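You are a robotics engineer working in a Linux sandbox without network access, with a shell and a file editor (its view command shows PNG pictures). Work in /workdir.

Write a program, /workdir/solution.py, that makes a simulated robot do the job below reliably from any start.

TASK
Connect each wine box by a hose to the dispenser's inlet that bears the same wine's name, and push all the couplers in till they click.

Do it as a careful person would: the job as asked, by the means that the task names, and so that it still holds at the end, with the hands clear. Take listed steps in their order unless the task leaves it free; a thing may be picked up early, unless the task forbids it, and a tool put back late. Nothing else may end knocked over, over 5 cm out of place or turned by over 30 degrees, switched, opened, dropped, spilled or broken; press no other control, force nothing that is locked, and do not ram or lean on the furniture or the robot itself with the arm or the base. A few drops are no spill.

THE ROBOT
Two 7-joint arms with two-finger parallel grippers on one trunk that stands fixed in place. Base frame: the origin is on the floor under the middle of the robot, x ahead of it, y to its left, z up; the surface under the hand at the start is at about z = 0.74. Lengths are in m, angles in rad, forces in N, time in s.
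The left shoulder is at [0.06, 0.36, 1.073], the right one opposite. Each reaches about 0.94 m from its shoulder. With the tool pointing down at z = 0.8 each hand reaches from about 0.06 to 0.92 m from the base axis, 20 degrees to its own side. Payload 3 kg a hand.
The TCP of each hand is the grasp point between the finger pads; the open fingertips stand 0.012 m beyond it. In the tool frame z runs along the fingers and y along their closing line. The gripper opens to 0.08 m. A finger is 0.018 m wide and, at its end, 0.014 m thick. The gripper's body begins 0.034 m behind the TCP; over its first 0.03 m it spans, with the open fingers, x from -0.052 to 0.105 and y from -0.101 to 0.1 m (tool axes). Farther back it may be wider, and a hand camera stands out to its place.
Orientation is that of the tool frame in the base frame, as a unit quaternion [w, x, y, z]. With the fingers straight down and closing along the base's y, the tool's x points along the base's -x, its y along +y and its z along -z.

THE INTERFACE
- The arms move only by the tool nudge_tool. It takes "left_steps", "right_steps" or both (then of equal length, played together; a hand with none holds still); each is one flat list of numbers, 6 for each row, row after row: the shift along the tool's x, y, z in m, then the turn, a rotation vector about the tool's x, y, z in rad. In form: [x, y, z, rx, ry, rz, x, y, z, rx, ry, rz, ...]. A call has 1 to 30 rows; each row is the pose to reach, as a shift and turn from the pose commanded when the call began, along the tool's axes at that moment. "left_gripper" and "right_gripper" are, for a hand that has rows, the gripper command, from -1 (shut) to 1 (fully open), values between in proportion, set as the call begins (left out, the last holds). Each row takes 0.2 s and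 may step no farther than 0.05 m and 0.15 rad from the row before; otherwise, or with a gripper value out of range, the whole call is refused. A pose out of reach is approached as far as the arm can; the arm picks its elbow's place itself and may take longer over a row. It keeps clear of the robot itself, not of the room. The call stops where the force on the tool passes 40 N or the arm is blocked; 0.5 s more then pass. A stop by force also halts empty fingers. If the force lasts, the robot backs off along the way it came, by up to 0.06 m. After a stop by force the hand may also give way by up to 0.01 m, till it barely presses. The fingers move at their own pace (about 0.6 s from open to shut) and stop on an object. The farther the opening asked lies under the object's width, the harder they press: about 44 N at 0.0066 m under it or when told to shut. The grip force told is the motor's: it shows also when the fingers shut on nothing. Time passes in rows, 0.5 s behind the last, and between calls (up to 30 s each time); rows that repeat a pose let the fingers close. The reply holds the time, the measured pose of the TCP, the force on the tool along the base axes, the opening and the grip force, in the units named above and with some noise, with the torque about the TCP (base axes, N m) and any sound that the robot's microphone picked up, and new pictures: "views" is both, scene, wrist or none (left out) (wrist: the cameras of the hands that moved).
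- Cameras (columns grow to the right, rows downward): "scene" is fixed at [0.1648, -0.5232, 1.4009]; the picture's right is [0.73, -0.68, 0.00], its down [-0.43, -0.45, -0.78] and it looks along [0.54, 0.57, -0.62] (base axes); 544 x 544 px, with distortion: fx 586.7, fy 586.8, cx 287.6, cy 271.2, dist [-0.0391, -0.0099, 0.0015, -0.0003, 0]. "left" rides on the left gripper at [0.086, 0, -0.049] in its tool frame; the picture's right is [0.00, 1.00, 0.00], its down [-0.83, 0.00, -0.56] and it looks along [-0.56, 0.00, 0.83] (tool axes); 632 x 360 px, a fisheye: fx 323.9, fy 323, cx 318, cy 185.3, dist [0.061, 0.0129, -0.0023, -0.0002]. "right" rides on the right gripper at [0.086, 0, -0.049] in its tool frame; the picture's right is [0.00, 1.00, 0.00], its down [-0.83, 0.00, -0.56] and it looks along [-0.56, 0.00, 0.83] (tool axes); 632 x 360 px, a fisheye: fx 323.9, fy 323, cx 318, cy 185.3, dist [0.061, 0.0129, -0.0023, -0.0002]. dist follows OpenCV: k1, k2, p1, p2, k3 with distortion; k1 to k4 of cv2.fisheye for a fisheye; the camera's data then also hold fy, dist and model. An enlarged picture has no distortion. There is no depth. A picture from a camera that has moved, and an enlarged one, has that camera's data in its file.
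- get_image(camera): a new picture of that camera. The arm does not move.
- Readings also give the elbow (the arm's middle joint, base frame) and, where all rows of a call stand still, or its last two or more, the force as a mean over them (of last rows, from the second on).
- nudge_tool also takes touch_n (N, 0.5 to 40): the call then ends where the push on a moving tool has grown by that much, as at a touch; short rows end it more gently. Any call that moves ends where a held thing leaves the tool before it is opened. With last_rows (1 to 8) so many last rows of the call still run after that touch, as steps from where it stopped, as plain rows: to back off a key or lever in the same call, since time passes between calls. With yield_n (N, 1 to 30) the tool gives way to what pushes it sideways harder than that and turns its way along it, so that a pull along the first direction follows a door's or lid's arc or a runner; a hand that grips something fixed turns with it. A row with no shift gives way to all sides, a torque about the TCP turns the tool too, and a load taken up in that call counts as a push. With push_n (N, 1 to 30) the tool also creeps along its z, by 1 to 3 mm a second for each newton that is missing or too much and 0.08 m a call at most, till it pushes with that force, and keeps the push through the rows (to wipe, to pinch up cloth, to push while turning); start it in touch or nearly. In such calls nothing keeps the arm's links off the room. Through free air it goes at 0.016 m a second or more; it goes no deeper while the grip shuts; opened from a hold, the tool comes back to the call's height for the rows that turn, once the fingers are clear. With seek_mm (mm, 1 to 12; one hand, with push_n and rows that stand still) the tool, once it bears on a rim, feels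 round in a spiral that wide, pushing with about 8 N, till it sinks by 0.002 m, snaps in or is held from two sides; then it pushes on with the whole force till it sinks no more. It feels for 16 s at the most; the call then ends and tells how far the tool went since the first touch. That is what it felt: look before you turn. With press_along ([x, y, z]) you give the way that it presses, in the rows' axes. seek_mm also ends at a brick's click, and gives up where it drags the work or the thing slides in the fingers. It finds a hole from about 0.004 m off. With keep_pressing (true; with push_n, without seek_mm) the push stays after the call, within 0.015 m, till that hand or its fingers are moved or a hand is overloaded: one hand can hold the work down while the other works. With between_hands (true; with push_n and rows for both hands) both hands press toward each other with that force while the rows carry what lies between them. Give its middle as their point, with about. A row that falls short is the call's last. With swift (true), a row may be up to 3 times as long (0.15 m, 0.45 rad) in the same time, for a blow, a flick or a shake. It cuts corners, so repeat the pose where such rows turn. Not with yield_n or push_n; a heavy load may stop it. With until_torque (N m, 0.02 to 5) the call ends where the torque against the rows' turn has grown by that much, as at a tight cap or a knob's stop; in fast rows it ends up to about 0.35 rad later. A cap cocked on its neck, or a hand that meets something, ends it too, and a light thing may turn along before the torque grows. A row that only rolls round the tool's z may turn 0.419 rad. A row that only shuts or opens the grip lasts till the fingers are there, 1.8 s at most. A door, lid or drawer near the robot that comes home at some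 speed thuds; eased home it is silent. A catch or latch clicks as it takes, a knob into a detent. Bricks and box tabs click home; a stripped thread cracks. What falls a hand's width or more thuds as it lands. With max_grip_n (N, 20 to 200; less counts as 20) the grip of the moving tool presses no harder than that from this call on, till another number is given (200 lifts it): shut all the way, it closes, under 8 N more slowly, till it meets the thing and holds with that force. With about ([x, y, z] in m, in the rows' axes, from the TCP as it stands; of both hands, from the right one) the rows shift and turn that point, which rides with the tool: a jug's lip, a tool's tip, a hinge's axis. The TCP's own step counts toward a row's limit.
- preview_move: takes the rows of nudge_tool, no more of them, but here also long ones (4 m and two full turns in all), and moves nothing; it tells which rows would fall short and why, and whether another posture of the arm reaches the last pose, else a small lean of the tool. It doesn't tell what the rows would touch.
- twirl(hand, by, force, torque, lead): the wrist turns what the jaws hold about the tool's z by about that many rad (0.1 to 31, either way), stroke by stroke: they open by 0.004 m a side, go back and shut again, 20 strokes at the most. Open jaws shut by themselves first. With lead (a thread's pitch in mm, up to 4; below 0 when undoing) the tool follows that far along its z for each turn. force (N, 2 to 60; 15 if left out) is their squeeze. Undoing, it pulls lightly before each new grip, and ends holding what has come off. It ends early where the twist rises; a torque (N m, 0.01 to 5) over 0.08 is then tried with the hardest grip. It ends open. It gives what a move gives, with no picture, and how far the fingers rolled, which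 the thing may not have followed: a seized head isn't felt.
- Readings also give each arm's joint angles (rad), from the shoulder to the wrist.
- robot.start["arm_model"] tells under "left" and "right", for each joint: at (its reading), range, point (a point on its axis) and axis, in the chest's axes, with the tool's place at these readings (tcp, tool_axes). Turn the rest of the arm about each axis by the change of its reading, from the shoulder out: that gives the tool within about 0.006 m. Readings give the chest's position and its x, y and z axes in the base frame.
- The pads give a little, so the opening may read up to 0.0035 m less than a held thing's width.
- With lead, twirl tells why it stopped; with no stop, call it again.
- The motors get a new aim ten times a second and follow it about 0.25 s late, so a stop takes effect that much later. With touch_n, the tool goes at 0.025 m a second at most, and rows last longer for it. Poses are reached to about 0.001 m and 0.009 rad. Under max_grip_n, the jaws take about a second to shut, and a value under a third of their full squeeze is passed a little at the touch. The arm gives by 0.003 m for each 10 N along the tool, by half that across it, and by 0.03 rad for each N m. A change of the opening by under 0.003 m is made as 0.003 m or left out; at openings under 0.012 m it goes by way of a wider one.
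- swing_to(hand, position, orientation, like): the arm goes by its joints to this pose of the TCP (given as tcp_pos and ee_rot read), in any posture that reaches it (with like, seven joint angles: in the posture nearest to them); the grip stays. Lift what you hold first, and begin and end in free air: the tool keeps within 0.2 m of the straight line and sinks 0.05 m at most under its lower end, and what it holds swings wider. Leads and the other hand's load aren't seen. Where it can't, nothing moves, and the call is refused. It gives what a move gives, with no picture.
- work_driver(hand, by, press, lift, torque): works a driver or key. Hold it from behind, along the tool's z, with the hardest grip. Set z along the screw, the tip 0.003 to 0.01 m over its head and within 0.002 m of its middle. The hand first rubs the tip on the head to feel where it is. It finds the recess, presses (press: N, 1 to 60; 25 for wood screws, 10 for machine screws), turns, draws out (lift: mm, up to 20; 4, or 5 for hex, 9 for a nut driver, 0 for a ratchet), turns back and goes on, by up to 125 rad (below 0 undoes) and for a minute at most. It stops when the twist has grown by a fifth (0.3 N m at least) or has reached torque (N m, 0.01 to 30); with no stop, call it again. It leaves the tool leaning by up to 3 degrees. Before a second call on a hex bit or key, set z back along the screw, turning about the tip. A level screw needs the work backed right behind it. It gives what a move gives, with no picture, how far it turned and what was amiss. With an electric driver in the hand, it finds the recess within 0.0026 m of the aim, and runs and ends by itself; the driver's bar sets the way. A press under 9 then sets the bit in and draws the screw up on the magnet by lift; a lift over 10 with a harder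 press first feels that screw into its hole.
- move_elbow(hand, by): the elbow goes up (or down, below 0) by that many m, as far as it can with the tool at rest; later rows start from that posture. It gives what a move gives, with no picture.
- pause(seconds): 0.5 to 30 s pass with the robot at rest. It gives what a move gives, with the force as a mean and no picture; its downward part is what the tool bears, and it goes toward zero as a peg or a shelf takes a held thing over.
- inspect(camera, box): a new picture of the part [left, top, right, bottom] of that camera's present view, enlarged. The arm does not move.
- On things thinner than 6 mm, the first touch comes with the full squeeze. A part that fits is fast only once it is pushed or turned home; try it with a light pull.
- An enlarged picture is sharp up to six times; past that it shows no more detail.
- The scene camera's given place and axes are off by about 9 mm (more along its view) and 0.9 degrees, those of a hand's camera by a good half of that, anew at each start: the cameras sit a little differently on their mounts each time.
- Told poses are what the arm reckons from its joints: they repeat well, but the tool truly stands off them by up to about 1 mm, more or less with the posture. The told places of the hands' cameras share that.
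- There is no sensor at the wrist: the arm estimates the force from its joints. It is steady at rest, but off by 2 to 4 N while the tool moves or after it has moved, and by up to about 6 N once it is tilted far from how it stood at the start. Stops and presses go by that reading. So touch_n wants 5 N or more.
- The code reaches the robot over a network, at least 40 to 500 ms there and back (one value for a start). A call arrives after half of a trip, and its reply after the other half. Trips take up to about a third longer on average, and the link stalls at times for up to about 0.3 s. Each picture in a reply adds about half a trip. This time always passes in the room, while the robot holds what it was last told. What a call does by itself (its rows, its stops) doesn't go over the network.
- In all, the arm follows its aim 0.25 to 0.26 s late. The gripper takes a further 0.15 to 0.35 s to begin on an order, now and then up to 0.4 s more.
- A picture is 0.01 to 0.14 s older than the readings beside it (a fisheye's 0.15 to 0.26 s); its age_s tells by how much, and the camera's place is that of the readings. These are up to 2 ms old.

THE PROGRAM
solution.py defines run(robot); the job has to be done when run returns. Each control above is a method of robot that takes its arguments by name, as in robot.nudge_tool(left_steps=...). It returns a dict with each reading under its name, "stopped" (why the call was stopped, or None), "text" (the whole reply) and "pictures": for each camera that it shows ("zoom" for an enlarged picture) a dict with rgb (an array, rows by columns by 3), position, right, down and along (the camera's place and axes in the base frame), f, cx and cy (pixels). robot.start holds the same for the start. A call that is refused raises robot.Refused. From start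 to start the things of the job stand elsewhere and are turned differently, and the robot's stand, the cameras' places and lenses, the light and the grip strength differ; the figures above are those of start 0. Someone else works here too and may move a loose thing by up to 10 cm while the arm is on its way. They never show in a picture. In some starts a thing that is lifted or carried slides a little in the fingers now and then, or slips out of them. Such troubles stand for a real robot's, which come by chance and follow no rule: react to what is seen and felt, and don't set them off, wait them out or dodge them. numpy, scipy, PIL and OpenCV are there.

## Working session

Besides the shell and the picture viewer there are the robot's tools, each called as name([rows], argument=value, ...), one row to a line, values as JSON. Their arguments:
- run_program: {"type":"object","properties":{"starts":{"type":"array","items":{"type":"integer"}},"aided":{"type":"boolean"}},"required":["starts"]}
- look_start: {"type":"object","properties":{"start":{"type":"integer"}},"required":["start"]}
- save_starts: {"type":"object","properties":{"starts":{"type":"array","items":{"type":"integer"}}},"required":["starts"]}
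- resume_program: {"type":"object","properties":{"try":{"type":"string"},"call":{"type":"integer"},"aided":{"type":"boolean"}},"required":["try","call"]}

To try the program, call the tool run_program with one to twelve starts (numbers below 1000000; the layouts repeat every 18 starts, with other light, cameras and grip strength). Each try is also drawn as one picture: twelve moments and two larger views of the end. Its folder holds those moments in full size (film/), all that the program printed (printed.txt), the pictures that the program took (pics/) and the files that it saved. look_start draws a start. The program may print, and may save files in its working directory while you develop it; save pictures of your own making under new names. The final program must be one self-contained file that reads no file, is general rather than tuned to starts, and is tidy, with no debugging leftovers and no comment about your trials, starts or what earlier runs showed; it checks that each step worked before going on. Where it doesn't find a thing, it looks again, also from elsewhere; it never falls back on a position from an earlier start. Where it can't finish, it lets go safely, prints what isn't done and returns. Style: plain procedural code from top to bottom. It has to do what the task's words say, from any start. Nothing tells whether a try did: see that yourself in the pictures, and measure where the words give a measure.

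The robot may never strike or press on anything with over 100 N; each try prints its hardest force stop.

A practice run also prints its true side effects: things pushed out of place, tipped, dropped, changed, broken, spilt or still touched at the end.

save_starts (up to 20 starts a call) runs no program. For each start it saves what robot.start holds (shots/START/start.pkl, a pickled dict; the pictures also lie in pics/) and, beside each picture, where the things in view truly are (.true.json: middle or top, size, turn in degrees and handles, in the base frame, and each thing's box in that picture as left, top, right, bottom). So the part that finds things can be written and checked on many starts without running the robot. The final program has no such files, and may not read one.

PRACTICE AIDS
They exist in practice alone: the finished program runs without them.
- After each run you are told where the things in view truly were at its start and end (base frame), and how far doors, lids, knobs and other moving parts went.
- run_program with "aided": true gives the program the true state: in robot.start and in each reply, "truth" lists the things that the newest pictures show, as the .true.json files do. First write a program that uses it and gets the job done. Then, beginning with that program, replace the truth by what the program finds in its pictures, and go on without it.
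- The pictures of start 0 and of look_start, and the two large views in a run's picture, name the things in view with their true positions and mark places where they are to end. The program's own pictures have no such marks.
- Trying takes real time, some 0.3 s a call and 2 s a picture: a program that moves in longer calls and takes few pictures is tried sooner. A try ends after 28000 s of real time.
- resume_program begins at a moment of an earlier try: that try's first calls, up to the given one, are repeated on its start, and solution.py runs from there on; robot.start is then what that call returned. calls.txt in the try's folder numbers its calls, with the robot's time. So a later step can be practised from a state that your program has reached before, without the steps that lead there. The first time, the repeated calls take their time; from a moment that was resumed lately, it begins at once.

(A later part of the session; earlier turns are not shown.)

View /workdir/v/scene0.png

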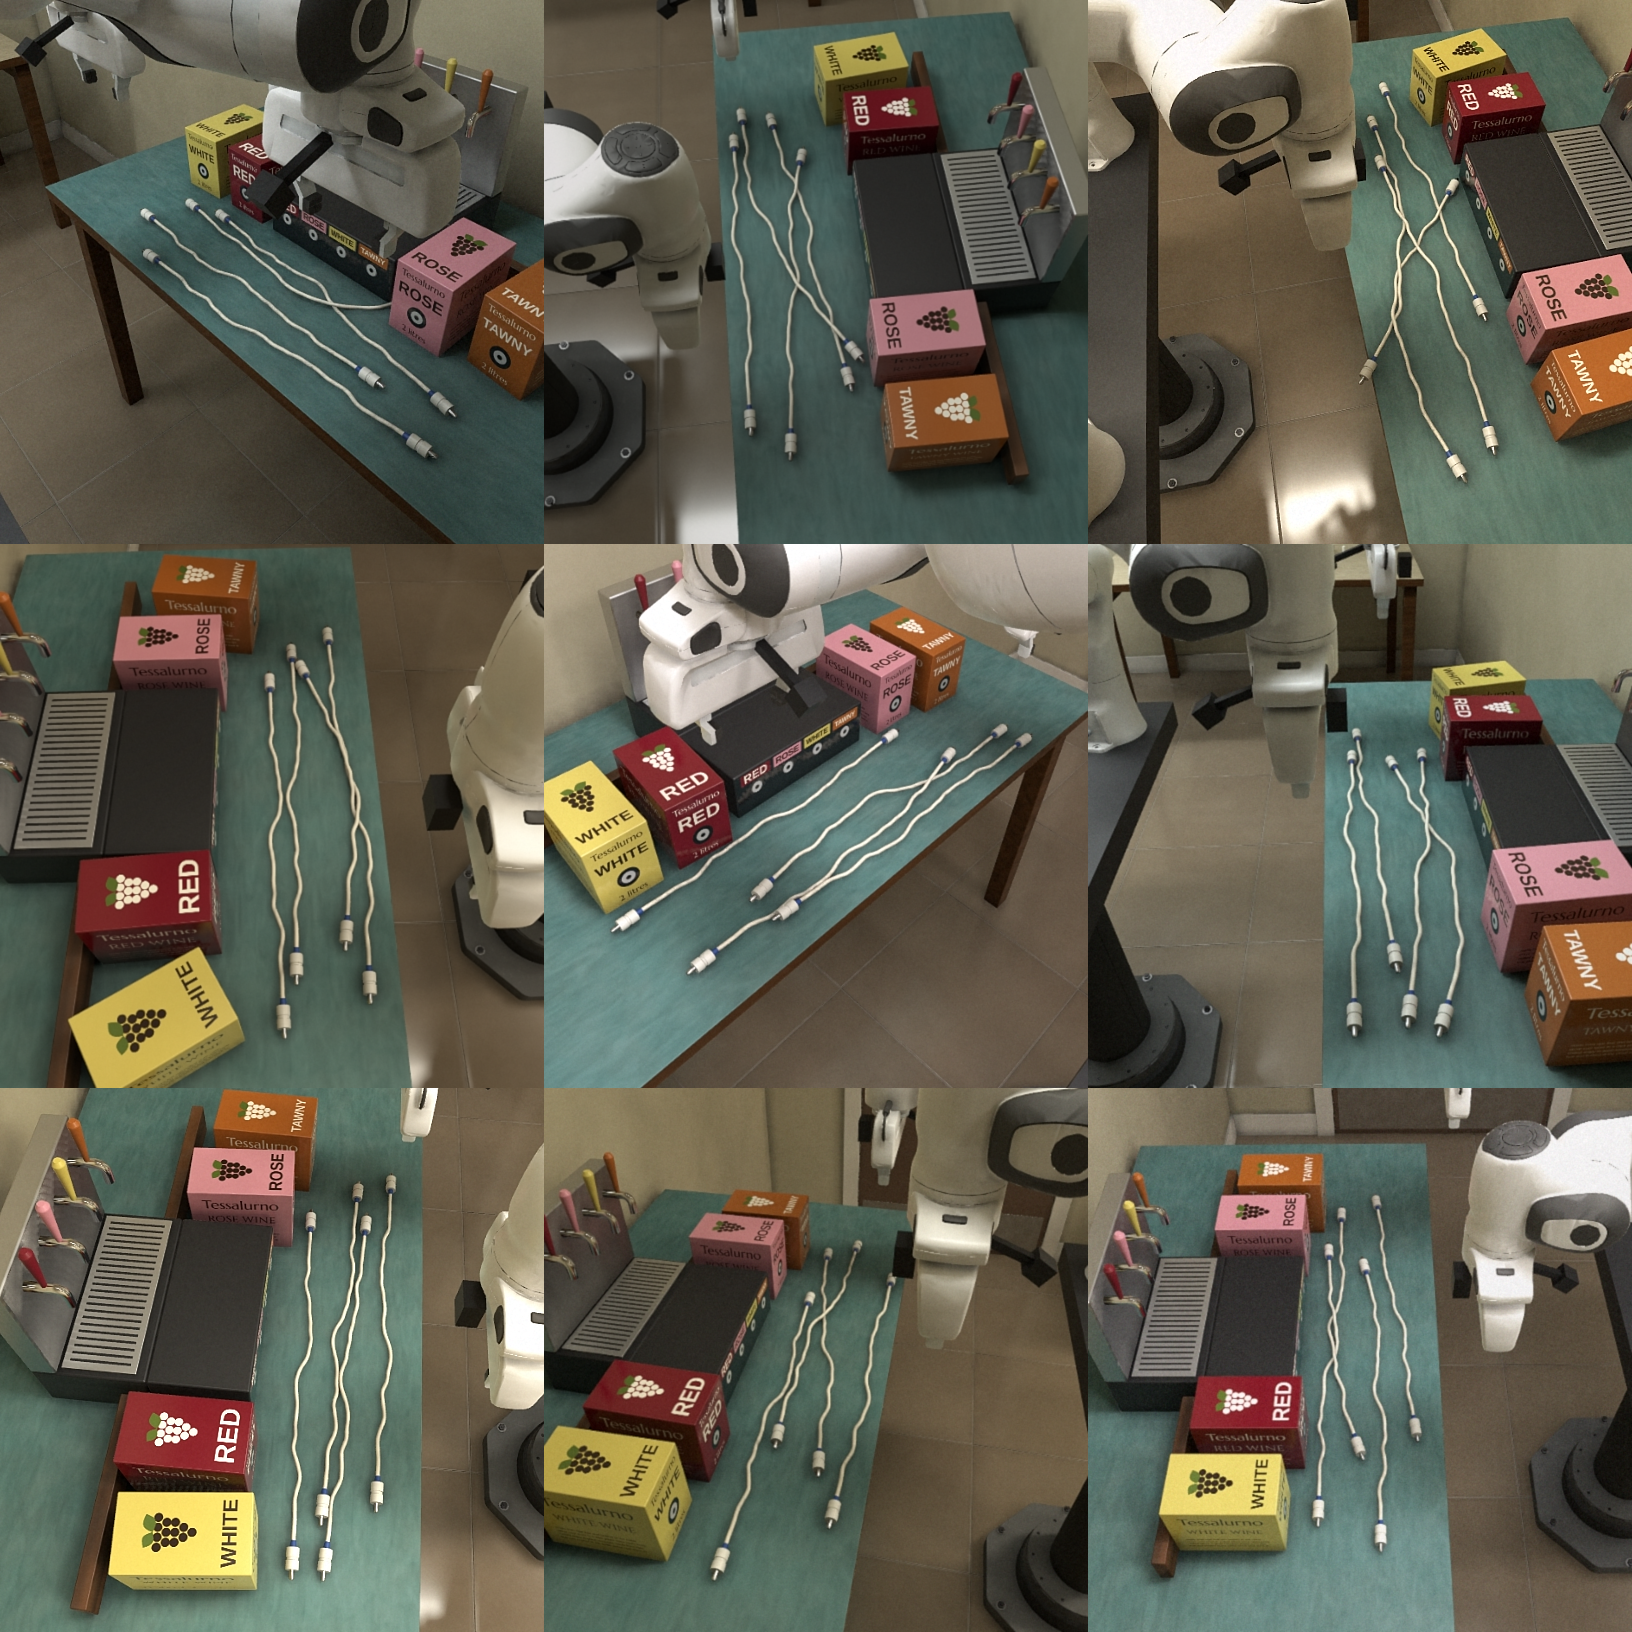

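View /workdir/v/scene1.png

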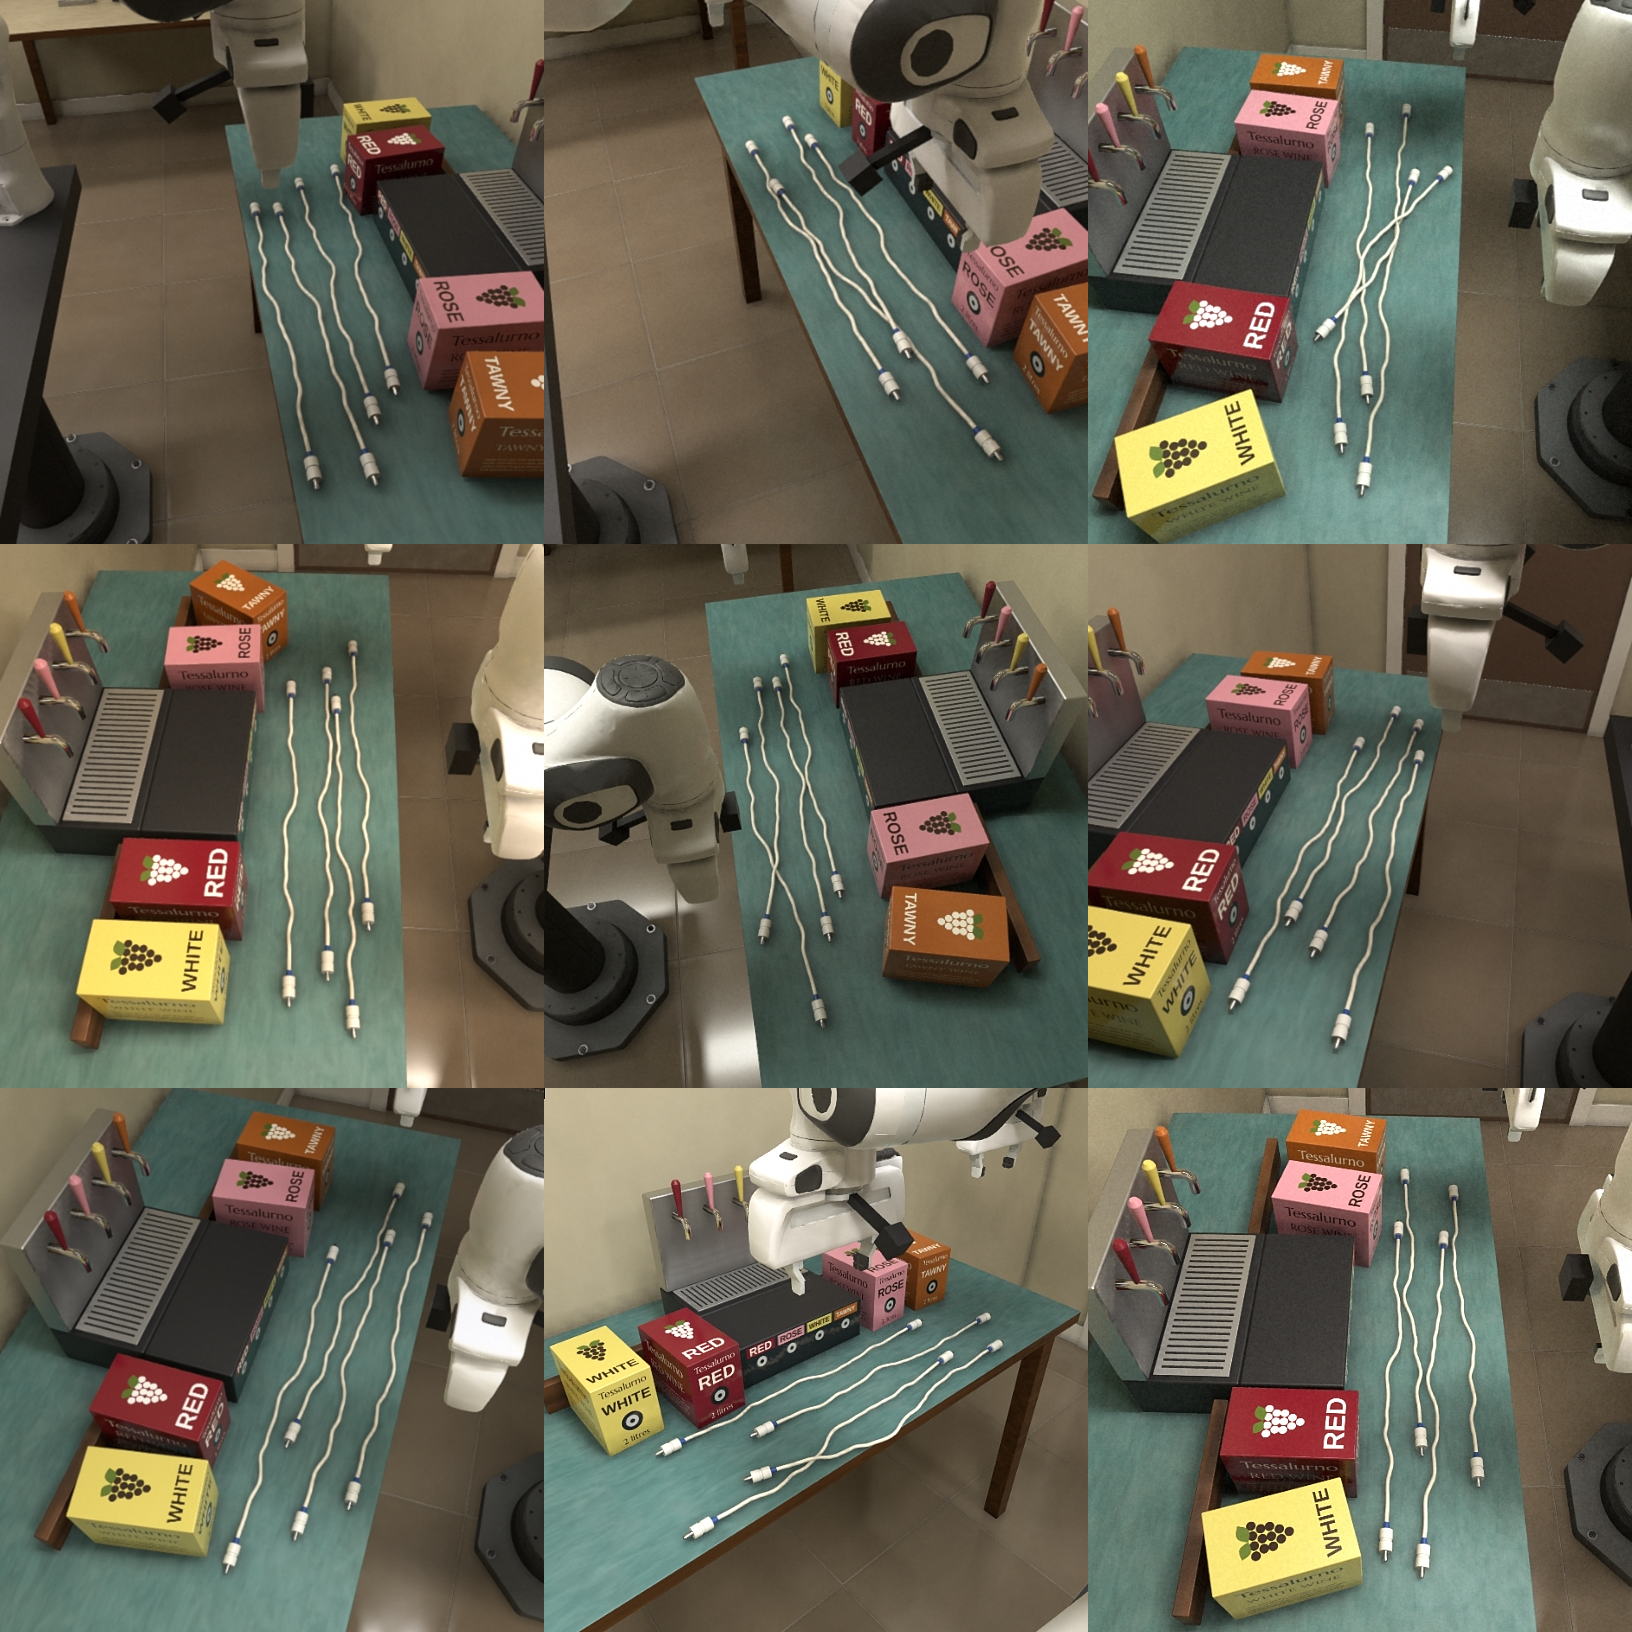

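```bash
cd /workdir; python3 -c "
import pickle,json
for i in range(18):
    s=pickle.load(open(f'shots/{i}/start.pkl','rb'))
    seen={}
    for c in ['scene','left','right']:
        for t in json.load(open(f'shots/{i}/pics/000_{c}.true.json'))['things']:
            seen[(t['name'],tuple(t['centre']))]=t
    print('---',i,s['left_tcp_pos'],s['right_tcp_pos'],s['chest position'],s['pictures']['scene']['position'], s['pictures']['left']['f'],s['pictures']['left']['rgb'].shape)
    print('   ',' | '.join(f\"{t['centre']} {t['yaw']:.0f}\" + ('' if t['tilt']==90 else f\" T{t['tilt']}\") for t in seen.values() if t['name']=='hose coupler'))
    for t in seen.values():
        if t['name'] not in('hose coupler','wine hose'): print('   ',{k:v for k,v in t.items() if k!='box'})
"
```

```text
--- 0 [0.5267, 0.2572, 1.0959] [0.5156, -0.2266, 1.1013] [-0.0001, 0.0, 1.073] [ 0.1648 -0.5232  1.4009] 323.9 (360, 632, 3)
    [0.563, 0.281, 0.749] 4 | [0.6, -0.311, 0.749] 4 | [0.632, 0.404, 0.749] 1 | [0.64, -0.189, 0.749] 1 | [0.742, 0.298, 0.749] -4 | [0.678, -0.291, 0.749] -10 | [0.721, 0.374, 0.749] 177
    {'name': 'rose wine box', 'centre': [0.838, -0.179, 0.807], 'size': [0.1, 0.17, 0.135], 'yaw': -90.0, 'tilt': 0, 'foot_top_z': [0.74, 0.875]}
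--- 1 [0.5881, 0.2825, 1.0427] [0.5198, -0.2419, 1.0985] [0.0002, 0.0001, 1.073] [ 0.6503 -0.7094  1.9199] 323.9 (360, 632, 3)
    [0.565, 0.291, 0.749] 0 | [0.561, -0.302, 0.749] 0 | [0.584, 0.36, 0.749] 4 | [0.749, -0.199, 0.749] 24 T88 | [0.699, 0.237, 0.749] -25 T87 | [0.624, -0.35, 0.749] -6 | [0.645, 0.34, 0.749] 8 | [0.731, -0.246, 0.749] 8
    {'name': 'white wine box', 'centre': [0.835, 0.377, 0.807], 'size': [0.1, 0.17, 0.135], 'yaw': -83.0, 'tilt': 0, 'foot_top_z': [0.74, 0.875]}
    {'name': 'red wine box', 'centre': [0.872, 0.233, 0.807], 'size': [0.1, 0.17, 0.135], 'yaw': -91.0, 'tilt': 0, 'foot_top_z': [0.74, 0.875]}
    {'name': 'rose wine box', 'centre': [0.858, -0.216, 0.807], 'size': [0.1, 0.17, 0.135], 'yaw': -91.0, 'tilt': 0, 'foot_top_z': [0.74, 0.875]}
--- 2 [0.5538, 0.2027, 1.0205] [0.4892, -0.1957, 1.0871] [-0.0, 0.0001, 1.0729] [ 0.4732 -0.6414  1.6293] 323.9 (360, 632, 3)
    [0.768, 0.066, 0.749] -48 T88 | [0.625, -0.463, 0.749] 16 | [0.695, 0.38, 0.749] 4 | [0.74, -0.21, 0.749] 4 | [0.639, 0.159, 0.749] 5 | [0.688, -0.432, 0.749] -2 | [0.646, 0.277, 0.749] 5 | [0.524, -0.284, 0.749] -39
    {'name': 'white wine box', 'centre': [0.84, 0.317, 0.807], 'size': [0.1, 0.17, 0.135], 'yaw': -75.0, 'tilt': 0, 'foot_top_z': [0.74, 0.875]}
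    {'name': 'red wine box', 'centre': [0.875, 0.18, 0.807], 'size': [0.1, 0.17, 0.135], 'yaw': -90.0, 'tilt': 0, 'foot_top_z': [0.74, 0.875]}
--- 3 [0.5196, 0.33, 1.1107] [0.6435, -0.2404, 1.0484] [-0.0002, -0.0002, 1.0729] [0.6941 0.6001 1.6084] 323.9 (360, 632, 3)
    [0.602, 0.291, 0.749] -8 | [0.596, -0.299, 0.749] 2 | [0.575, 0.365, 0.749] -3 | [0.648, -0.216, 0.749] 20 | [0.675, 0.337, 0.749] -1 | [0.666, -0.257, 0.749] 2 | [0.694, 0.408, 0.749] 1 | [0.708, -0.185, 0.749] 1
    {'name': 'tawny wine box', 'centre': [0.817, -0.323, 0.807], 'size': [0.1, 0.17, 0.135], 'yaw': -98.0, 'tilt': 0, 'foot_top_z': [0.74, 0.875]}
    {'name': 'rose wine box', 'centre': [0.87, -0.175, 0.807], 'size': [0.1, 0.17, 0.135], 'yaw': -90.0, 'tilt': 0, 'foot_top_z': [0.74, 0.875]}
--- 4 [0.6201, 0.2831, 1.1044] [0.5319, -0.2015, 1.0379] [0.0001, 0.0001, 1.0729] [0.1804 0.5997 1.5051] 323.9 (360, 632, 3)
    [0.593, 0.269, 0.749] -3 | [0.566, -0.323, 0.749] -3 | [0.612, 0.409, 0.749] 2 | [0.64, -0.182, 0.749] 2 T87 | [0.648, 0.27, 0.749] 9 | [0.615, -0.314, 0.749] 0 | [0.742, 0.447, 0.749] 1 | [0.754, -0.146, 0.749] 1
    {'name': 'red wine box', 'centre': [0.851, 0.276, 0.807], 'size': [0.1, 0.17, 0.135], 'yaw': -96.0, 'tilt': 0, 'foot_top_z': [0.74, 0.875]}
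    {'name': 'white wine box', 'centre': [0.86, 0.407, 0.807], 'size': [0.1, 0.17, 0.135], 'yaw': -93.0, 'tilt': 0, 'foot_top_z': [0.74, 0.875]}
    {'name': 'tawny wine box', 'centre': [0.842, -0.314, 0.807], 'size': [0.1, 0.17, 0.135], 'yaw': -92.0, 'tilt': 0, 'foot_top_z': [0.74, 0.875]}
    {'name': 'rose wine box', 'centre': [0.866, -0.187, 0.807], 'size': [0.1, 0.17, 0.135], 'yaw': -90.0, 'tilt': 0, 'foot_top_z': [0.74, 0.875]}
--- 5 [0.6435, 0.2577, 1.0469] [0.5206, -0.2369, 1.0286] [0.0, -0.0001, 1.0729] [ 0.565  -0.7893  1.3746] 323.9 (360, 632, 3)
    [0.585, 0.207, 0.749] -1 | [0.569, -0.386, 0.749] -1 | [0.598, 0.296, 0.749] 3 | [0.628, -0.296, 0.749] 3 | [0.664, 0.182, 0.749] 14 | [0.679, -0.394, 0.749] -23 | [0.728, 0.208, 0.749] -6 | [0.639, -0.379, 0.749] -12
    {'name': 'white wine box', 'centre': [0.855, 0.319, 0.807], 'size': [0.1, 0.17, 0.135], 'yaw': -78.0, 'tilt': 0, 'foot_top_z': [0.74, 0.875]}
    {'name': 'red wine box', 'centre': [0.85, 0.17, 0.807], 'size': [0.1, 0.17, 0.135], 'yaw': -92.0, 'tilt': 0, 'foot_top_z': [0.74, 0.875]}
    {'name': 'rose wine box', 'centre': [0.849, -0.271, 0.807], 'size': [0.1, 0.17, 0.135], 'yaw': -86.0, 'tilt': 0, 'foot_top_z': [0.74, 0.875]}
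--- 6 [0.5116, 0.2037, 1.0503] [0.6018, -0.1732, 1.0281] [-0.0, -0.0, 1.073] [0.7008 0.5554 1.6428] 323.9 (360, 632, 3)
    [0.596, 0.302, 0.749] 0 | [0.591, -0.291, 0.749] 0 | [0.664, 0.404, 0.749] -3 | [0.634, -0.188, 0.749] -3 | [0.673, 0.329, 0.749] -2 | [0.652, -0.264, 0.749] -2 | [0.708, 0.406, 0.749] 2 | [0.734, -0.186, 0.749] 2
    {'name': 'rose wine box', 'centre': [0.85, -0.175, 0.807], 'size': [0.1, 0.17, 0.135], 'yaw': -87.0, 'tilt': 0, 'foot_top_z': [0.74, 0.875]}
    {'name': 'tawny wine box', 'centre': [0.826, -0.315, 0.807], 'size': [0.1, 0.17, 0.135], 'yaw': -92.0, 'tilt': 0, 'foot_top_z': [0.74, 0.875]}
    {'name': 'red wine box', 'centre': [0.863, 0.28, 0.807], 'size': [0.1, 0.17, 0.135], 'yaw': -90.0, 'tilt': 0, 'foot_top_z': [0.74, 0.875]}
--- 7 [0.4716, 0.2842, 1.0811] [0.5789, -0.18, 1.0339] [-0.0, -0.0002, 1.0731] [0.4934 0.7896 1.4582] 323.9 (360, 632, 3)
    [0.575, 0.352, 0.749] -2 | [0.557, -0.241, 0.749] -2 | [0.612, 0.27, 0.749] 9 | [0.713, -0.314, 0.749] 5 | [0.689, 0.229, 0.749] 5 | [0.652, -0.361, 0.749] -2 | [0.708, 0.456, 0.749] 1 | [0.717, -0.137, 0.749] 1
    {'name': 'tawny wine box', 'centre': [0.847, -0.298, 0.807], 'size': [0.1, 0.17, 0.135], 'yaw': -89.0, 'tilt': 0, 'foot_top_z': [0.74, 0.875]}
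    {'name': 'rose wine box', 'centre': [0.875, -0.18, 0.807], 'size': [0.1, 0.17, 0.135], 'yaw': -90.0, 'tilt': 0, 'foot_top_z': [0.74, 0.875]}
--- 8 [0.4939, 0.2601, 1.0873] [0.5142, -0.2027, 1.1013] [-0.0001, 0.0001, 1.073] [0.6352 0.8982 1.8473] 323.9 (360, 632, 3)
    [0.579, 0.239, 0.749] 7 | [0.65, -0.35, 0.749] 8 | [0.641, 0.438, 0.749] 0 | [0.674, -0.153, 0.749] 12 | [0.678, 0.276, 0.749] 18 | [0.726, -0.31, 0.749] 1 | [0.742, 0.396, 0.749] 1 | [0.75, -0.196, 0.749] 4
--- 9 [0.5738, 0.238, 1.0806] [0.5334, -0.1924, 1.1124] [0.0, 0.0001, 1.073] [ 0.4601 -0.738   1.4312] 323.9 (360, 632, 3)
    [0.559, 0.219, 0.749] 0 | [0.558, -0.374, 0.749] 0 | [0.606, 0.209, 0.749] 3 | [0.632, -0.383, 0.749] 3 | [0.667, 0.296, 0.749] -1 | [0.661, -0.297, 0.749] -1 | [0.757, 0.336, 0.749] -5 | [0.703, -0.254, 0.749] -5
    {'name': 'red wine box', 'centre': [0.849, 0.225, 0.807], 'size': [0.1, 0.17, 0.135], 'yaw': -84.0, 'tilt': 0, 'foot_top_z': [0.74, 0.875]}
    {'name': 'white wine box', 'centre': [0.874, 0.363, 0.807], 'size': [0.1, 0.17, 0.135], 'yaw': -88.0, 'tilt': 0, 'foot_top_z': [0.74, 0.875]}
    {'name': 'rose wine box', 'centre': [0.834, -0.231, 0.807], 'size': [0.1, 0.17, 0.135], 'yaw': -95.0, 'tilt': 0, 'foot_top_z': [0.74, 0.875]}
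--- 10 [0.5032, 0.2072, 1.1081] [0.6272, -0.2587, 1.0737] [0.0001, -0.0001, 1.0728] [ 0.3629 -0.6463  1.4679] 323.9 (360, 632, 3)
    [0.586, 0.219, 0.749] 9 | [0.682, -0.367, 0.749] 9 | [0.577, 0.351, 0.749] 2 | [0.602, -0.241, 0.749] 2 | [0.671, 0.408, 0.749] -2 | [0.648, -0.185, 0.749] -9 T89 | [0.693, 0.331, 0.749] 3 | [0.728, -0.261, 0.749] 3
    {'name': 'rose wine box', 'centre': [0.843, -0.178, 0.807], 'size': [0.1, 0.17, 0.135], 'yaw': -88.0, 'tilt': 0, 'foot_top_z': [0.74, 0.875]}
    {'name': 'tawny wine box', 'centre': [0.869, -0.311, 0.807], 'size': [0.1, 0.17, 0.135], 'yaw': -94.0, 'tilt': 0, 'foot_top_z': [0.74, 0.875]}
--- 11 [0.4705, 0.2622, 1.0748] [0.5711, -0.2273, 1.0238] [0.0001, 0.0, 1.0729] [0.6113 0.6786 1.5554] 323.9 (360, 632, 3)
    [0.741, 0.196, 0.749] -39 T88 | [0.657, -0.377, 0.749] 1 | [0.649, 0.42, 0.749] -1 | [0.626, -0.171, 0.749] -9 | [0.662, 0.289, 0.749] 12 | [0.73, -0.301, 0.749] 5 | [0.689, 0.367, 0.749] -165 T92 | [0.565, -0.189, 0.749] -31
    {'name': 'rose wine box', 'centre': [0.868, -0.182, 0.807], 'size': [0.1, 0.17, 0.135], 'yaw': -95.0, 'tilt': 0, 'foot_top_z': [0.74, 0.875]}
    {'name': 'tawny wine box', 'centre': [0.875, -0.31, 0.807], 'size': [0.1, 0.17, 0.135], 'yaw': -90.0, 'tilt': 0, 'foot_top_z': [0.74, 0.875]}
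--- 12 [0.4946, 0.292, 1.1122] [0.6029, -0.1704, 1.0951] [0.0, 0.0001, 1.0732] [0.6578 0.6419 1.6045] 323.9 (360, 632, 3)
    [0.584, 0.281, 0.749] 3 | [0.613, -0.311, 0.749] 3 | [0.605, 0.44, 0.749] 4 | [0.644, -0.152, 0.749] 4 | [0.644, 0.362, 0.749] 2 | [0.665, -0.23, 0.749] 2 | [0.699, 0.403, 0.749] 3 | [0.735, -0.189, 0.749] 3
    {'name': 'rose wine box', 'centre': [0.872, -0.173, 0.807], 'size': [0.1, 0.17, 0.135], 'yaw': -85.0, 'tilt': 0, 'foot_top_z': [0.74, 0.875]}
    {'name': 'tawny wine box', 'centre': [0.848, -0.337, 0.807], 'size': [0.1, 0.17, 0.135], 'yaw': -125.0, 'tilt': 0, 'foot_top_z': [0.74, 0.875]}
--- 13 [0.6226, 0.2782, 1.0894] [0.5226, -0.2312, 1.0198] [-0.0001, -0.0001, 1.0732] [ 0.6074 -0.5969  1.6235] 323.9 (360, 632, 3)
    [0.582, 0.189, 0.749] -1 | [0.633, -0.4, 0.749] 3 | [0.629, 0.336, 0.749] -1 | [0.568, -0.251, 0.749] -27 T88 | [0.672, 0.327, 0.749] 0 | [0.672, -0.267, 0.749] 0 | [0.7, 0.4, 0.749] 0 | [0.705, -0.193, 0.749] 0
    {'name': 'red wine box', 'centre': [0.875, 0.28, 0.807], 'size': [0.1, 0.17, 0.135], 'yaw': -90.0, 'tilt': 0, 'foot_top_z': [0.74, 0.875]}
    {'name': 'white wine box', 'centre': [0.851, 0.399, 0.807], 'size': [0.1, 0.17, 0.135], 'yaw': -90.0, 'tilt': 0, 'foot_top_z': [0.74, 0.875]}
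    {'name': 'tawny wine box', 'centre': [0.839, -0.343, 0.807], 'size': [0.1, 0.17, 0.135], 'yaw': -108.0, 'tilt': 0, 'foot_top_z': [0.74, 0.875]}
    {'name': 'rose wine box', 'centre': [0.858, -0.18, 0.807], 'size': [0.1, 0.17, 0.135], 'yaw': -89.0, 'tilt': 0, 'foot_top_z': [0.74, 0.875]}
--- 14 [0.4794, 0.1917, 1.1218] [0.5187, -0.1528, 1.1045] [0.0, -0.0001, 1.073] [0.4505 0.728  1.4198] 323.9 (360, 632, 3)
    [0.565, 0.378, 0.749] 0 | [0.561, -0.215, 0.749] 0 | [0.63, 0.259, 0.749] -5 | [0.581, -0.332, 0.749] -5 | [0.681, 0.216, 0.749] -4 | [0.64, -0.376, 0.749] -4 | [0.708, 0.358, 0.749] -2 | [0.69, -0.235, 0.749] -2
--- 15 [0.4867, 0.207, 1.067] [0.6254, -0.2004, 1.0845] [-0.0, -0.0002, 1.073] [0.5713 0.6079 1.6461] 323.9 (360, 632, 3)
    [0.57, 0.296, 0.749] -1 | [0.561, -0.297, 0.749] -1 | [0.634, 0.364, 0.749] -1 | [0.624, -0.229, 0.749] -1 | [0.687, 0.227, 0.749] -5 | [0.633, -0.364, 0.749] -5 | [0.715, 0.437, 0.749] 0 | [0.721, -0.156, 0.749] 1
    {'name': 'rose wine box', 'centre': [0.861, -0.178, 0.807], 'size': [0.1, 0.17, 0.135], 'yaw': -84.0, 'tilt': 0, 'foot_top_z': [0.74, 0.875]}
    {'name': 'tawny wine box', 'centre': [0.861, -0.316, 0.807], 'size': [0.1, 0.17, 0.135], 'yaw': -91.0, 'tilt': 0, 'foot_top_z': [0.74, 0.875]}
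--- 16 [0.5148, 0.2183, 1.0981] [0.6393, -0.2739, 1.1082] [0.0001, -0.0002, 1.073] [0.0846 0.5885 1.3723] 323.9 (360, 632, 3)
    [0.591, 0.3, 0.75] -29 T87 | [0.568, -0.28, 0.749] -1 | [0.562, 0.42, 0.749] -1 | [0.61, -0.168, 0.749] 5 | [0.672, 0.237, 0.749] -2 | [0.654, -0.356, 0.749] -2 | [0.736, 0.378, 0.749] 0 | [0.736, -0.215, 0.749] 0
    {'name': 'tawny wine box', 'centre': [0.866, -0.326, 0.807], 'size': [0.1, 0.17, 0.135], 'yaw': -94.0, 'tilt': 0, 'foot_top_z': [0.74, 0.875]}
    {'name': 'rose wine box', 'centre': [0.869, -0.18, 0.807], 'size': [0.1, 0.17, 0.135], 'yaw': -89.0, 'tilt': 0, 'foot_top_z': [0.74, 0.875]}
    {'name': 'red wine box', 'centre': [0.838, 0.272, 0.807], 'size': [0.1, 0.17, 0.135], 'yaw': -87.0, 'tilt': 0, 'foot_top_z': [0.74, 0.875]}
--- 17 [0.5002, 0.1721, 1.0408] [0.5511, -0.2314, 1.0202] [-0.0001, -0.0001, 1.0729] [0.7414 0.5953 1.5726] 323.9 (360, 632, 3)
    [0.595, 0.233, 0.749] 1 | [0.603, -0.36, 0.749] 1 | [0.676, 0.362, 0.749] -5 | [0.628, -0.229, 0.749] -5 | [0.677, 0.187, 0.749] 2 | [0.7, -0.406, 0.749] 2 | [0.726, 0.341, 0.749] -1 | [0.712, -0.252, 0.749] -1
    {'name': 'rose wine box', 'centre': [0.838, -0.226, 0.807], 'size': [0.1, 0.17, 0.135], 'yaw': -102.0, 'tilt': 0, 'foot_top_z': [0.74, 0.875]}
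    {'name': 'tawny wine box', 'centre': [0.832, -0.381, 0.807], 'size': [0.1, 0.17, 0.135], 'yaw': -100.0, 'tilt': 0, 'foot_top_z': [0.74, 0.875]}
    {'name': 'red wine box', 'centre': [0.853, 0.227, 0.807], 'size': [0.1, 0.17, 0.135], 'yaw': -90.0, 'tilt': 0, 'foot_top_z': [0.74, 0.875]}
```

```bash
cd /workdir; python3 -c "
from PIL import Image
M=Image.new('RGB',(632*2,360*4))
for r,i in enumerate([0,1,2,4]):
    M.paste(Image.open(f'shots/{i}/pics/000_right.png'),(0,r*360))
    M.paste(Image.open(f'shots/{i}/pics/000_left.png'),(632,r*360))
M.save(f'v/w.png')
"
```

```text
(no output)
```

View /workdir/v/w.png

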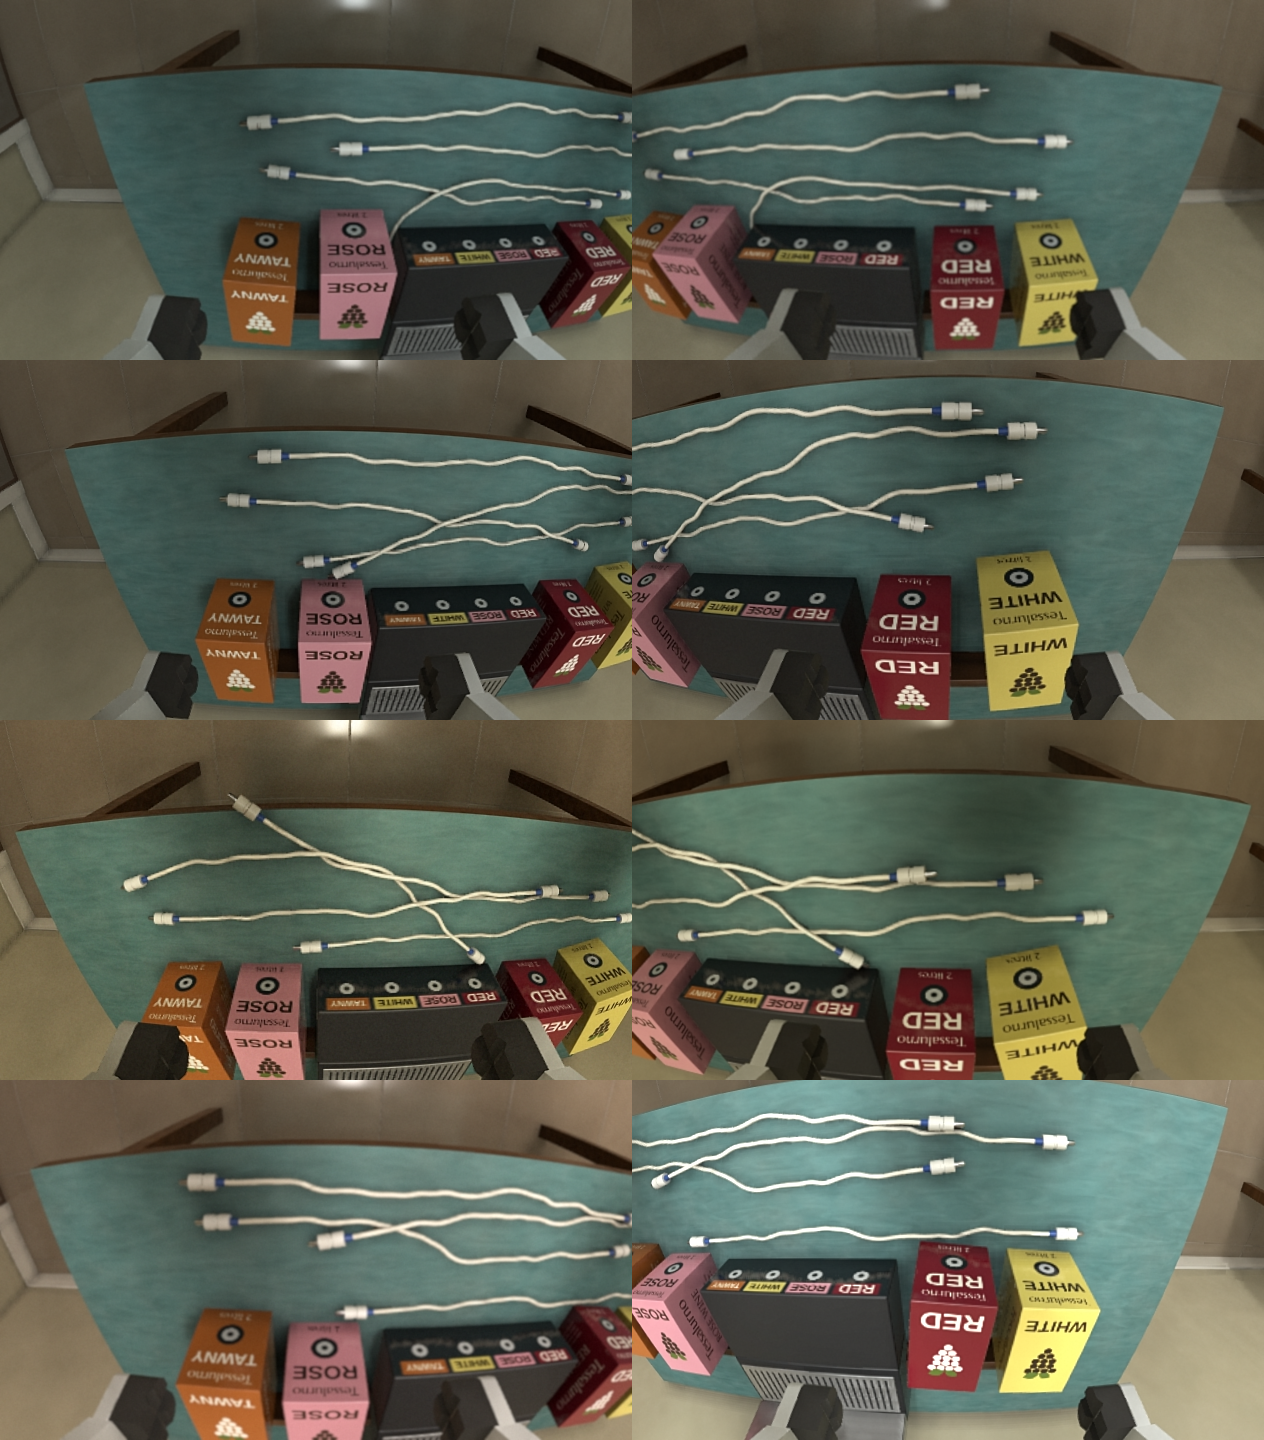

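```bash
cd /workdir; mkdir -p dev; cat > dev/base.py <<'EOF'
import numpy as np, cv2, pickle
from scipy.spatial.transform import Rotation as Rot
np.set_printoptions(precision=4, suppress=True, linewidth=160)
S = {}
def unit(v):
    v = np.asarray(v, float); return v / np.linalg.norm(v)
def note(r):
    S['last'] = r
    return r
def pose(hand):
    r = S['last']; q = r[hand + '_ee_rot']
    return np.array(r[hand + '_tcp_pos'], float), Rot.from_quat([q[1], q[2], q[3], q[0]]).as_matrix()
def tool_rot(yaw, tilt, flip=False):
    """pin along azimuth yaw; tool leaning so that it points forward by tilt"""
    f = np.array([np.cos(yaw), np.sin(yaw), 0]); up = np.array([0, 0, 1.])
    z = -up * np.cos(tilt) + f * np.sin(tilt)
    x = -(f * np.cos(tilt) + up * np.sin(tilt))
    if flip: x = -x
    return np.column_stack([x, np.cross(z, x), z])
def rows_to(hand, p, R, step=0.04, turn=0.14):
    p0, R0 = pose(hand)
    d = R0.T @ (np.asarray(p) - p0); w = Rot.from_matrix(R0.T @ R).as_rotvec()
    n = max(1, int(np.ceil(max(np.linalg.norm(d) / step, np.linalg.norm(w) / turn))))
    return [np.r_[d, w] * (i + 1) / n for i in range(n)]
def move(robot, hand, p, R, step=0.04, turn=0.14, grip=None, **kw):
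    for _ in range(6):
        rows = rows_to(hand, p, R, step, turn)
        a = {hand + '_steps': [float(v) for r in rows[:30] for v in r]}
        if grip is not None: a[hand + '_gripper'] = grip
        r = note(robot.nudge_tool(**a, **kw))
        if len(rows) <= 30 or r['stopped']: break
    q, Q = pose(hand)
    print(hand, 'to', np.array(p), 'err', q - p, np.degrees(Rot.from_matrix(Q.T @ R).magnitude()).round(1), 'stop', r['stopped'], 'F', r[hand + '_ft_force'], 'gap', r[hand+'_finger_gap'], 'q', r[hand + '_joint angles'])
    return r
def keep(name, r):
    pickle.dump(r, open(name + '.pkl', 'wb'))
EOF
cat > dev/e1.py <<'EOF'
def run(robot):
    note(robot.start)
    cam = robot.start['pictures']['scene']
    c = np.array(cam['position']); 
    p = np.array([0.56, -0.27, 1.15])
    y = unit(p + [0,0,0.06] - c); x = unit(np.array([-1., 0, 0]) - y * (y @ [-1, 0, 0])); R = np.column_stack([x, y, np.cross(x, y)])
    move(robot, 'right', p, R)
    r = note(robot.get_image(camera='scene')); keep('scene', r)
    pc = np.array([cam['right'], cam['down'], cam['along']]) @ (p + [0,0,0.06] - c)
    u, v = cam['cx'] + cam['f'] * pc[0] / pc[2], cam['cy'] + cam['f'] * pc[1] / pc[2]
    r = note(robot.inspect(camera='scene', box=[int(u - 150), max(0,int(v - 170)), int(u + 150), int(v + 130)])); keep('profile', r)
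    print(r['text'])
    print({k: v for k, v in r['pictures']['zoom'].items() if k != 'rgb'}, r['pictures']['zoom']['rgb'].shape)
    print(robot.preview_move(right_steps=[0,0,0.1,0,0,2.5, -0.6,0,0.1,0,0,2.5]))
    move(robot, 'right', [0.5, -0.33, 1.1], tool_rot(0, 0))
    for i,(pp, t) in enumerate([([0.62, 0.2, 0.87], 0), ([0.66, 0.17, 0.83], 20), ([0.66, 0.0, 0.83], 20)]):
        r = move(robot, 'left', pp, tool_rot(0, np.radians(t)), views='wrist'); keep(f'v{i}', r)
    r = note(robot.inspect(camera='left', box=[258, 100, 378, 220])); keep('z1', r)
    print({k: v for k, v in r['pictures']['zoom'].items() if k != 'rgb'}, r['pictures']['zoom']['rgb'].shape)
    r = move(robot, 'left', [0.64, 0.207, 0.80], tool_rot(0, 0), views='wrist'); keep('v4', r)
    r = note(robot.inspect(camera='left', box=[200, 20, 436, 200])); keep('z2', r)
    print({k: v for k, v in r['pictures']['zoom'].items() if k != 'rgb'}, r['pictures']['zoom']['rgb'].shape)
    print(r['text'])
EOF
cat dev/base.py dev/e1.py > solution.py
```

```text
(no output)
```

run_program(starts=[5], aided=true)

```text
start 5: the program crashed; ended at 3 s after 4 calls; force stops 0; side effects: none; picture: runs/002_start5/film.png
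truly, at the start (base frame, m): wine hose middle [0.577, -0.09, 0.744]; hose coupler middle [0.585, 0.207, 0.749], turned -1.0 degrees; hose coupler middle [0.569, -0.386, 0.749], turned -1.0 degrees; wine hose middle [0.613, 0.0, 0.744]; hose coupler middle [0.598, 0.296, 0.749], turned 3.0 degrees; hose coupler middle [0.628, -0.296, 0.749], turned 3.0 degrees; wine hose middle [0.713, -0.107, 0.744]; hose coupler middle [0.664, 0.182, 0.749], turned 14.0 degrees; hose coupler middle [0.679, -0.394, 0.749], turned -23.0 degrees; wine hose middle [0.691, -0.087, 0.745]; hose coupler middle [0.728, 0.208, 0.749], turned -6.0 degrees; hose coupler middle [0.639, -0.379, 0.749], turned -12.0 degrees; white wine box middle [0.855, 0.319, 0.807], turned -78.0 degrees; red wine box middle [0.85, 0.17, 0.807], turned -92.0 degrees; rose wine box middle [0.849, -0.271, 0.807], turned -86.0 degrees
truly, at the end (base frame, m): wine hose middle [0.577, -0.09, 0.744]; hose coupler middle [0.585, 0.207, 0.749], turned -1.0 degrees; hose coupler middle [0.569, -0.386, 0.749], turned -1.0 degrees; wine hose middle [0.613, 0.0, 0.744]; hose coupler middle [0.598, 0.296, 0.749], turned 3.0 degrees; hose coupler middle [0.628, -0.296, 0.749], turned 3.0 degrees; wine hose middle [0.713, -0.107, 0.744]; hose coupler middle [0.664, 0.182, 0.749], turned 14.0 degrees; hose coupler middle [0.679, -0.394, 0.749], turned -23.0 degrees; wine hose middle [0.691, -0.087, 0.745]; hose coupler middle [0.728, 0.208, 0.749], turned -6.0 degrees; hose coupler middle [0.639, -0.379, 0.749], turned -12.0 degrees; white wine box middle [0.855, 0.319, 0.807], turned -78.0 degrees; red wine box middle [0.85, 0.17, 0.807], turned -92.0 degrees; rose wine box middle [0.849, -0.271, 0.807], turned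 -86.0 degrees
 -0.272, 0.749], [0.627, -0.272, 0.749], [0.6, 0.272, 0.749], [0.6, 0.272, 0.749]], 'top_z': 0.749}, {'name': 'hose coupler', 'centre': [0.598, 0.296, 0.749], 'size': [0.018, 0.018, 0.053], 'yaw': 3.0, 'tilt': 90, 'foot_top_z': [0.738, 0.76]}, {'name': 'hose coupler', 'centre': [0.628, -0.296, 0.749], 'size': [0.018, 0.018, 0.053], 'yaw': 3.0, 'tilt': 90, 'foot_top_z': [0.738, 0.76]}, {'name': 'wine hose', 'centre': [0.713, -0.107, 0.744], 'corners': [[0.689, -0.372, 0.749], [0.689, -0.372, 0.749], [0.67, 0.159, 0.749], [0.67, 0.159, 0.749]], 'top_z': 0.749}, {'name': 'hose coupler', 'centre': [0.664, 0.182, 0.749], 'size': [0.018, 0.018, 0.053], 'yaw': 14.0, 'tilt': 90, 'foot_top_z': [0.738, 0.76]}, {'name': 'hose coupler', 'centre': [0.679, -0.394, 0.749], 'size': [0.018, 0.018, 0.053], 'yaw': -23.0, 'tilt': 90, 'foot_top_z': [0.738, 0.76]}, {'name': 'wine hose', 'centre': [0.691, -0.087, 0.745], 'corners': [[0.644, -0.355, 0.749], [0.726, 0.183, 0.749], [0.726, 0.183, 0.749], [0.644, -0.355, 0.749]], 'top_z': 0.749}, {'name': 'hose coupler', 'centre': [0.728, 0.208, 0.749], 'size': [0.018, 0.018, 0.053], 'yaw': -6.0, 'tilt': 90, 'foot_top_z': [0.738, 0.76]}, {'name': 'hose coupler', 'centre': [0.639, -0.379, 0.749], 'size': [0.018, 0.018, 0.053], 'yaw': -12.0, 'tilt': 90, 'foot_top_z': [0.738, 0.76]}, {'name': 'white wine box', 'centre': [0.855, 0.319, 0.807], 'size': [0.1, 0.17, 0.135], 'yaw': -78.0, 'tilt': 0, 'foot_top_z': [0.74, 0.875]}, {'name': 'red wine box', 'centre': [0.85, 0.17, 0.807], 'size': [0.1, 0.17, 0.135], 'yaw': -92.0, 'tilt': 0, 'foot_top_z': [0.74, 0.875]}, {'name': 'rose wine box', 'centre': [0.849, -0.271, 0.807], 'size': [0.1, 0.17, 0.135], 'yaw': -86.0, 'tilt': 0, 'foot_top_z': [0.74, 0.875]}], 'pictures': {}}
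Traceback (most recent call last):
  File "solution.py", line 51, in run
    move(robot, 'right', [0.5, -0.33, 1.1], tool_rot(0, 0))
    ~~~~^^^^^^^^^^^^^^^^^^^^^^^^^^^^^^^^^^^^^^^^^^^^^^^^^^^
  File "solution.py", line 27, in move
    rows = rows_to(hand, p, R, step, turn)
  File "solution.py", line 21, in rows_to
    p0, R0 = pose(hand)
             ~~~~^^^^^^
  File "solution.py", line 11, in pose
    r = S['last']; q = r[hand + '_ee_rot']
                       ~^^^^^^^^^^^^^^^^^^
KeyError: 'right_ee_rot'
```

```bash
cd /workdir; ls -R runs/002_start5 | head -40; cat runs/002_start5/calls.txt; cut -c1-700 runs/002_start5/printed.txt | head -20
```

```text
runs/002_start5:
calls.txt
film
film.png
pics
printed.txt
profile.pkl
scene.pkl
solution.py

runs/002_start5/film:
00_0s.png
01_0s.png
02_0s.png
03_2s.png
04_2s.png
05_2s.png
06_2s.png
07_2s.png
08_2s.png
09_3s.png
10_3s.png
11_3s.png

runs/002_start5/pics:
000_left.json
000_left.png
000_right.json
000_right.png
000_scene.json
000_scene.png
002_scene.json
002_scene.png
003_zoom.json
003_zoom.png
1 1.5 s nudge_tool
2 1.9 s get_image
3 2.4 s inspect
4 3.0 s preview_move
right to [ 0.56 -0.27  1.15] err [-0.0003 -0.0009  0.0008] 0.2 stop None F [-0.2, 1.0, -2.6] gap 0.08 q [0.129, -0.12, 0.147, 2.002, -0.283, 1.354, 0.339]
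1.79 times; it has an f, cx and cy of its own
{'position': array([ 0.565 , -0.7893,  1.3746]), 'right': array([ 0.9984, -0.0564,  0.    ]), 'down': array([-0.0348, -0.6164, -0.7866]), 'along': array([ 0.0444,  0.7854, -0.6174]), 'f': 1031.0, 'cx': 344.0, 'cy': 527.2, 'age_s': 0.108} (544, 544, 3)
{'stopped': None, 'text': 'right hand would fall short: row 2 (row 2: joint 7 at its end (1 is at the shoulder); short by 0.389 m and 0.0 rad; no clear posture reaches the last pose from here)', 'right hand would fall short': 'row 2 (row 2: joint 7 at its end (1 is at the shoulder); short by 0.389 m and 0.0 rad; no clear posture reaches the last pose from here)', 'truth': [{'name': 'wine hose', 'centre': [0.577, -0.09, 0.744], 'corners': [[0.57, -0.362, 0.749], [0.57, -0.362, 0.749], [0.584, 0.182, 0.749], [0.584, 0.182, 0.749]], 'top_z': 0.749}, {'name': 'hose coupler', 'centre': [0.585, 0.207, 0.749], 'size': [0.018, 0.018, 0.053], 'yaw': -1.0, 'tilt': 90, 'foot_top_z': [0.738, 0.76]}, {'n
Traceback (most recent call last):
  File "solution.py", line 51, in run
    move(robot, 'right', [0.5, -0.33, 1.1], tool_rot(0, 0))
    ~~~~^^^^^^^^^^^^^^^^^^^^^^^^^^^^^^^^^^^^^^^^^^^^^^^^^^^
  File "solution.py", line 27, in move
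    rows = rows_to(hand, p, R, step, turn)
  File "solution.py", line 21, in rows_to
    p0, R0 = pose(hand)
             ~~~~^^^^^^
  File "solution.py", line 11, in pose
    r = S['last']; q = r[hand + '_ee_rot']
                       ~^^^^^^^^^^^^^^^^^^
```

```bash
cd /workdir; python3 - <<'EOF'
s=open('dev/base.py').read()
s=s.replace("    S['last'] = r\n","    S.setdefault('last', {}).update(r)\n")
open('dev/base.py','w').write(s)
s=open('dev/e1.py').read()
s=s.replace("    print(robot.preview_move(right_steps=[0,0,0.1,0,0,2.5, -0.6,0,0.1,0,0,2.5]))\n","")
open('dev/e1.py','w').write(s)
EOF
cat dev/base.py dev/e1.py > solution.py
```

```text
(no output)
```

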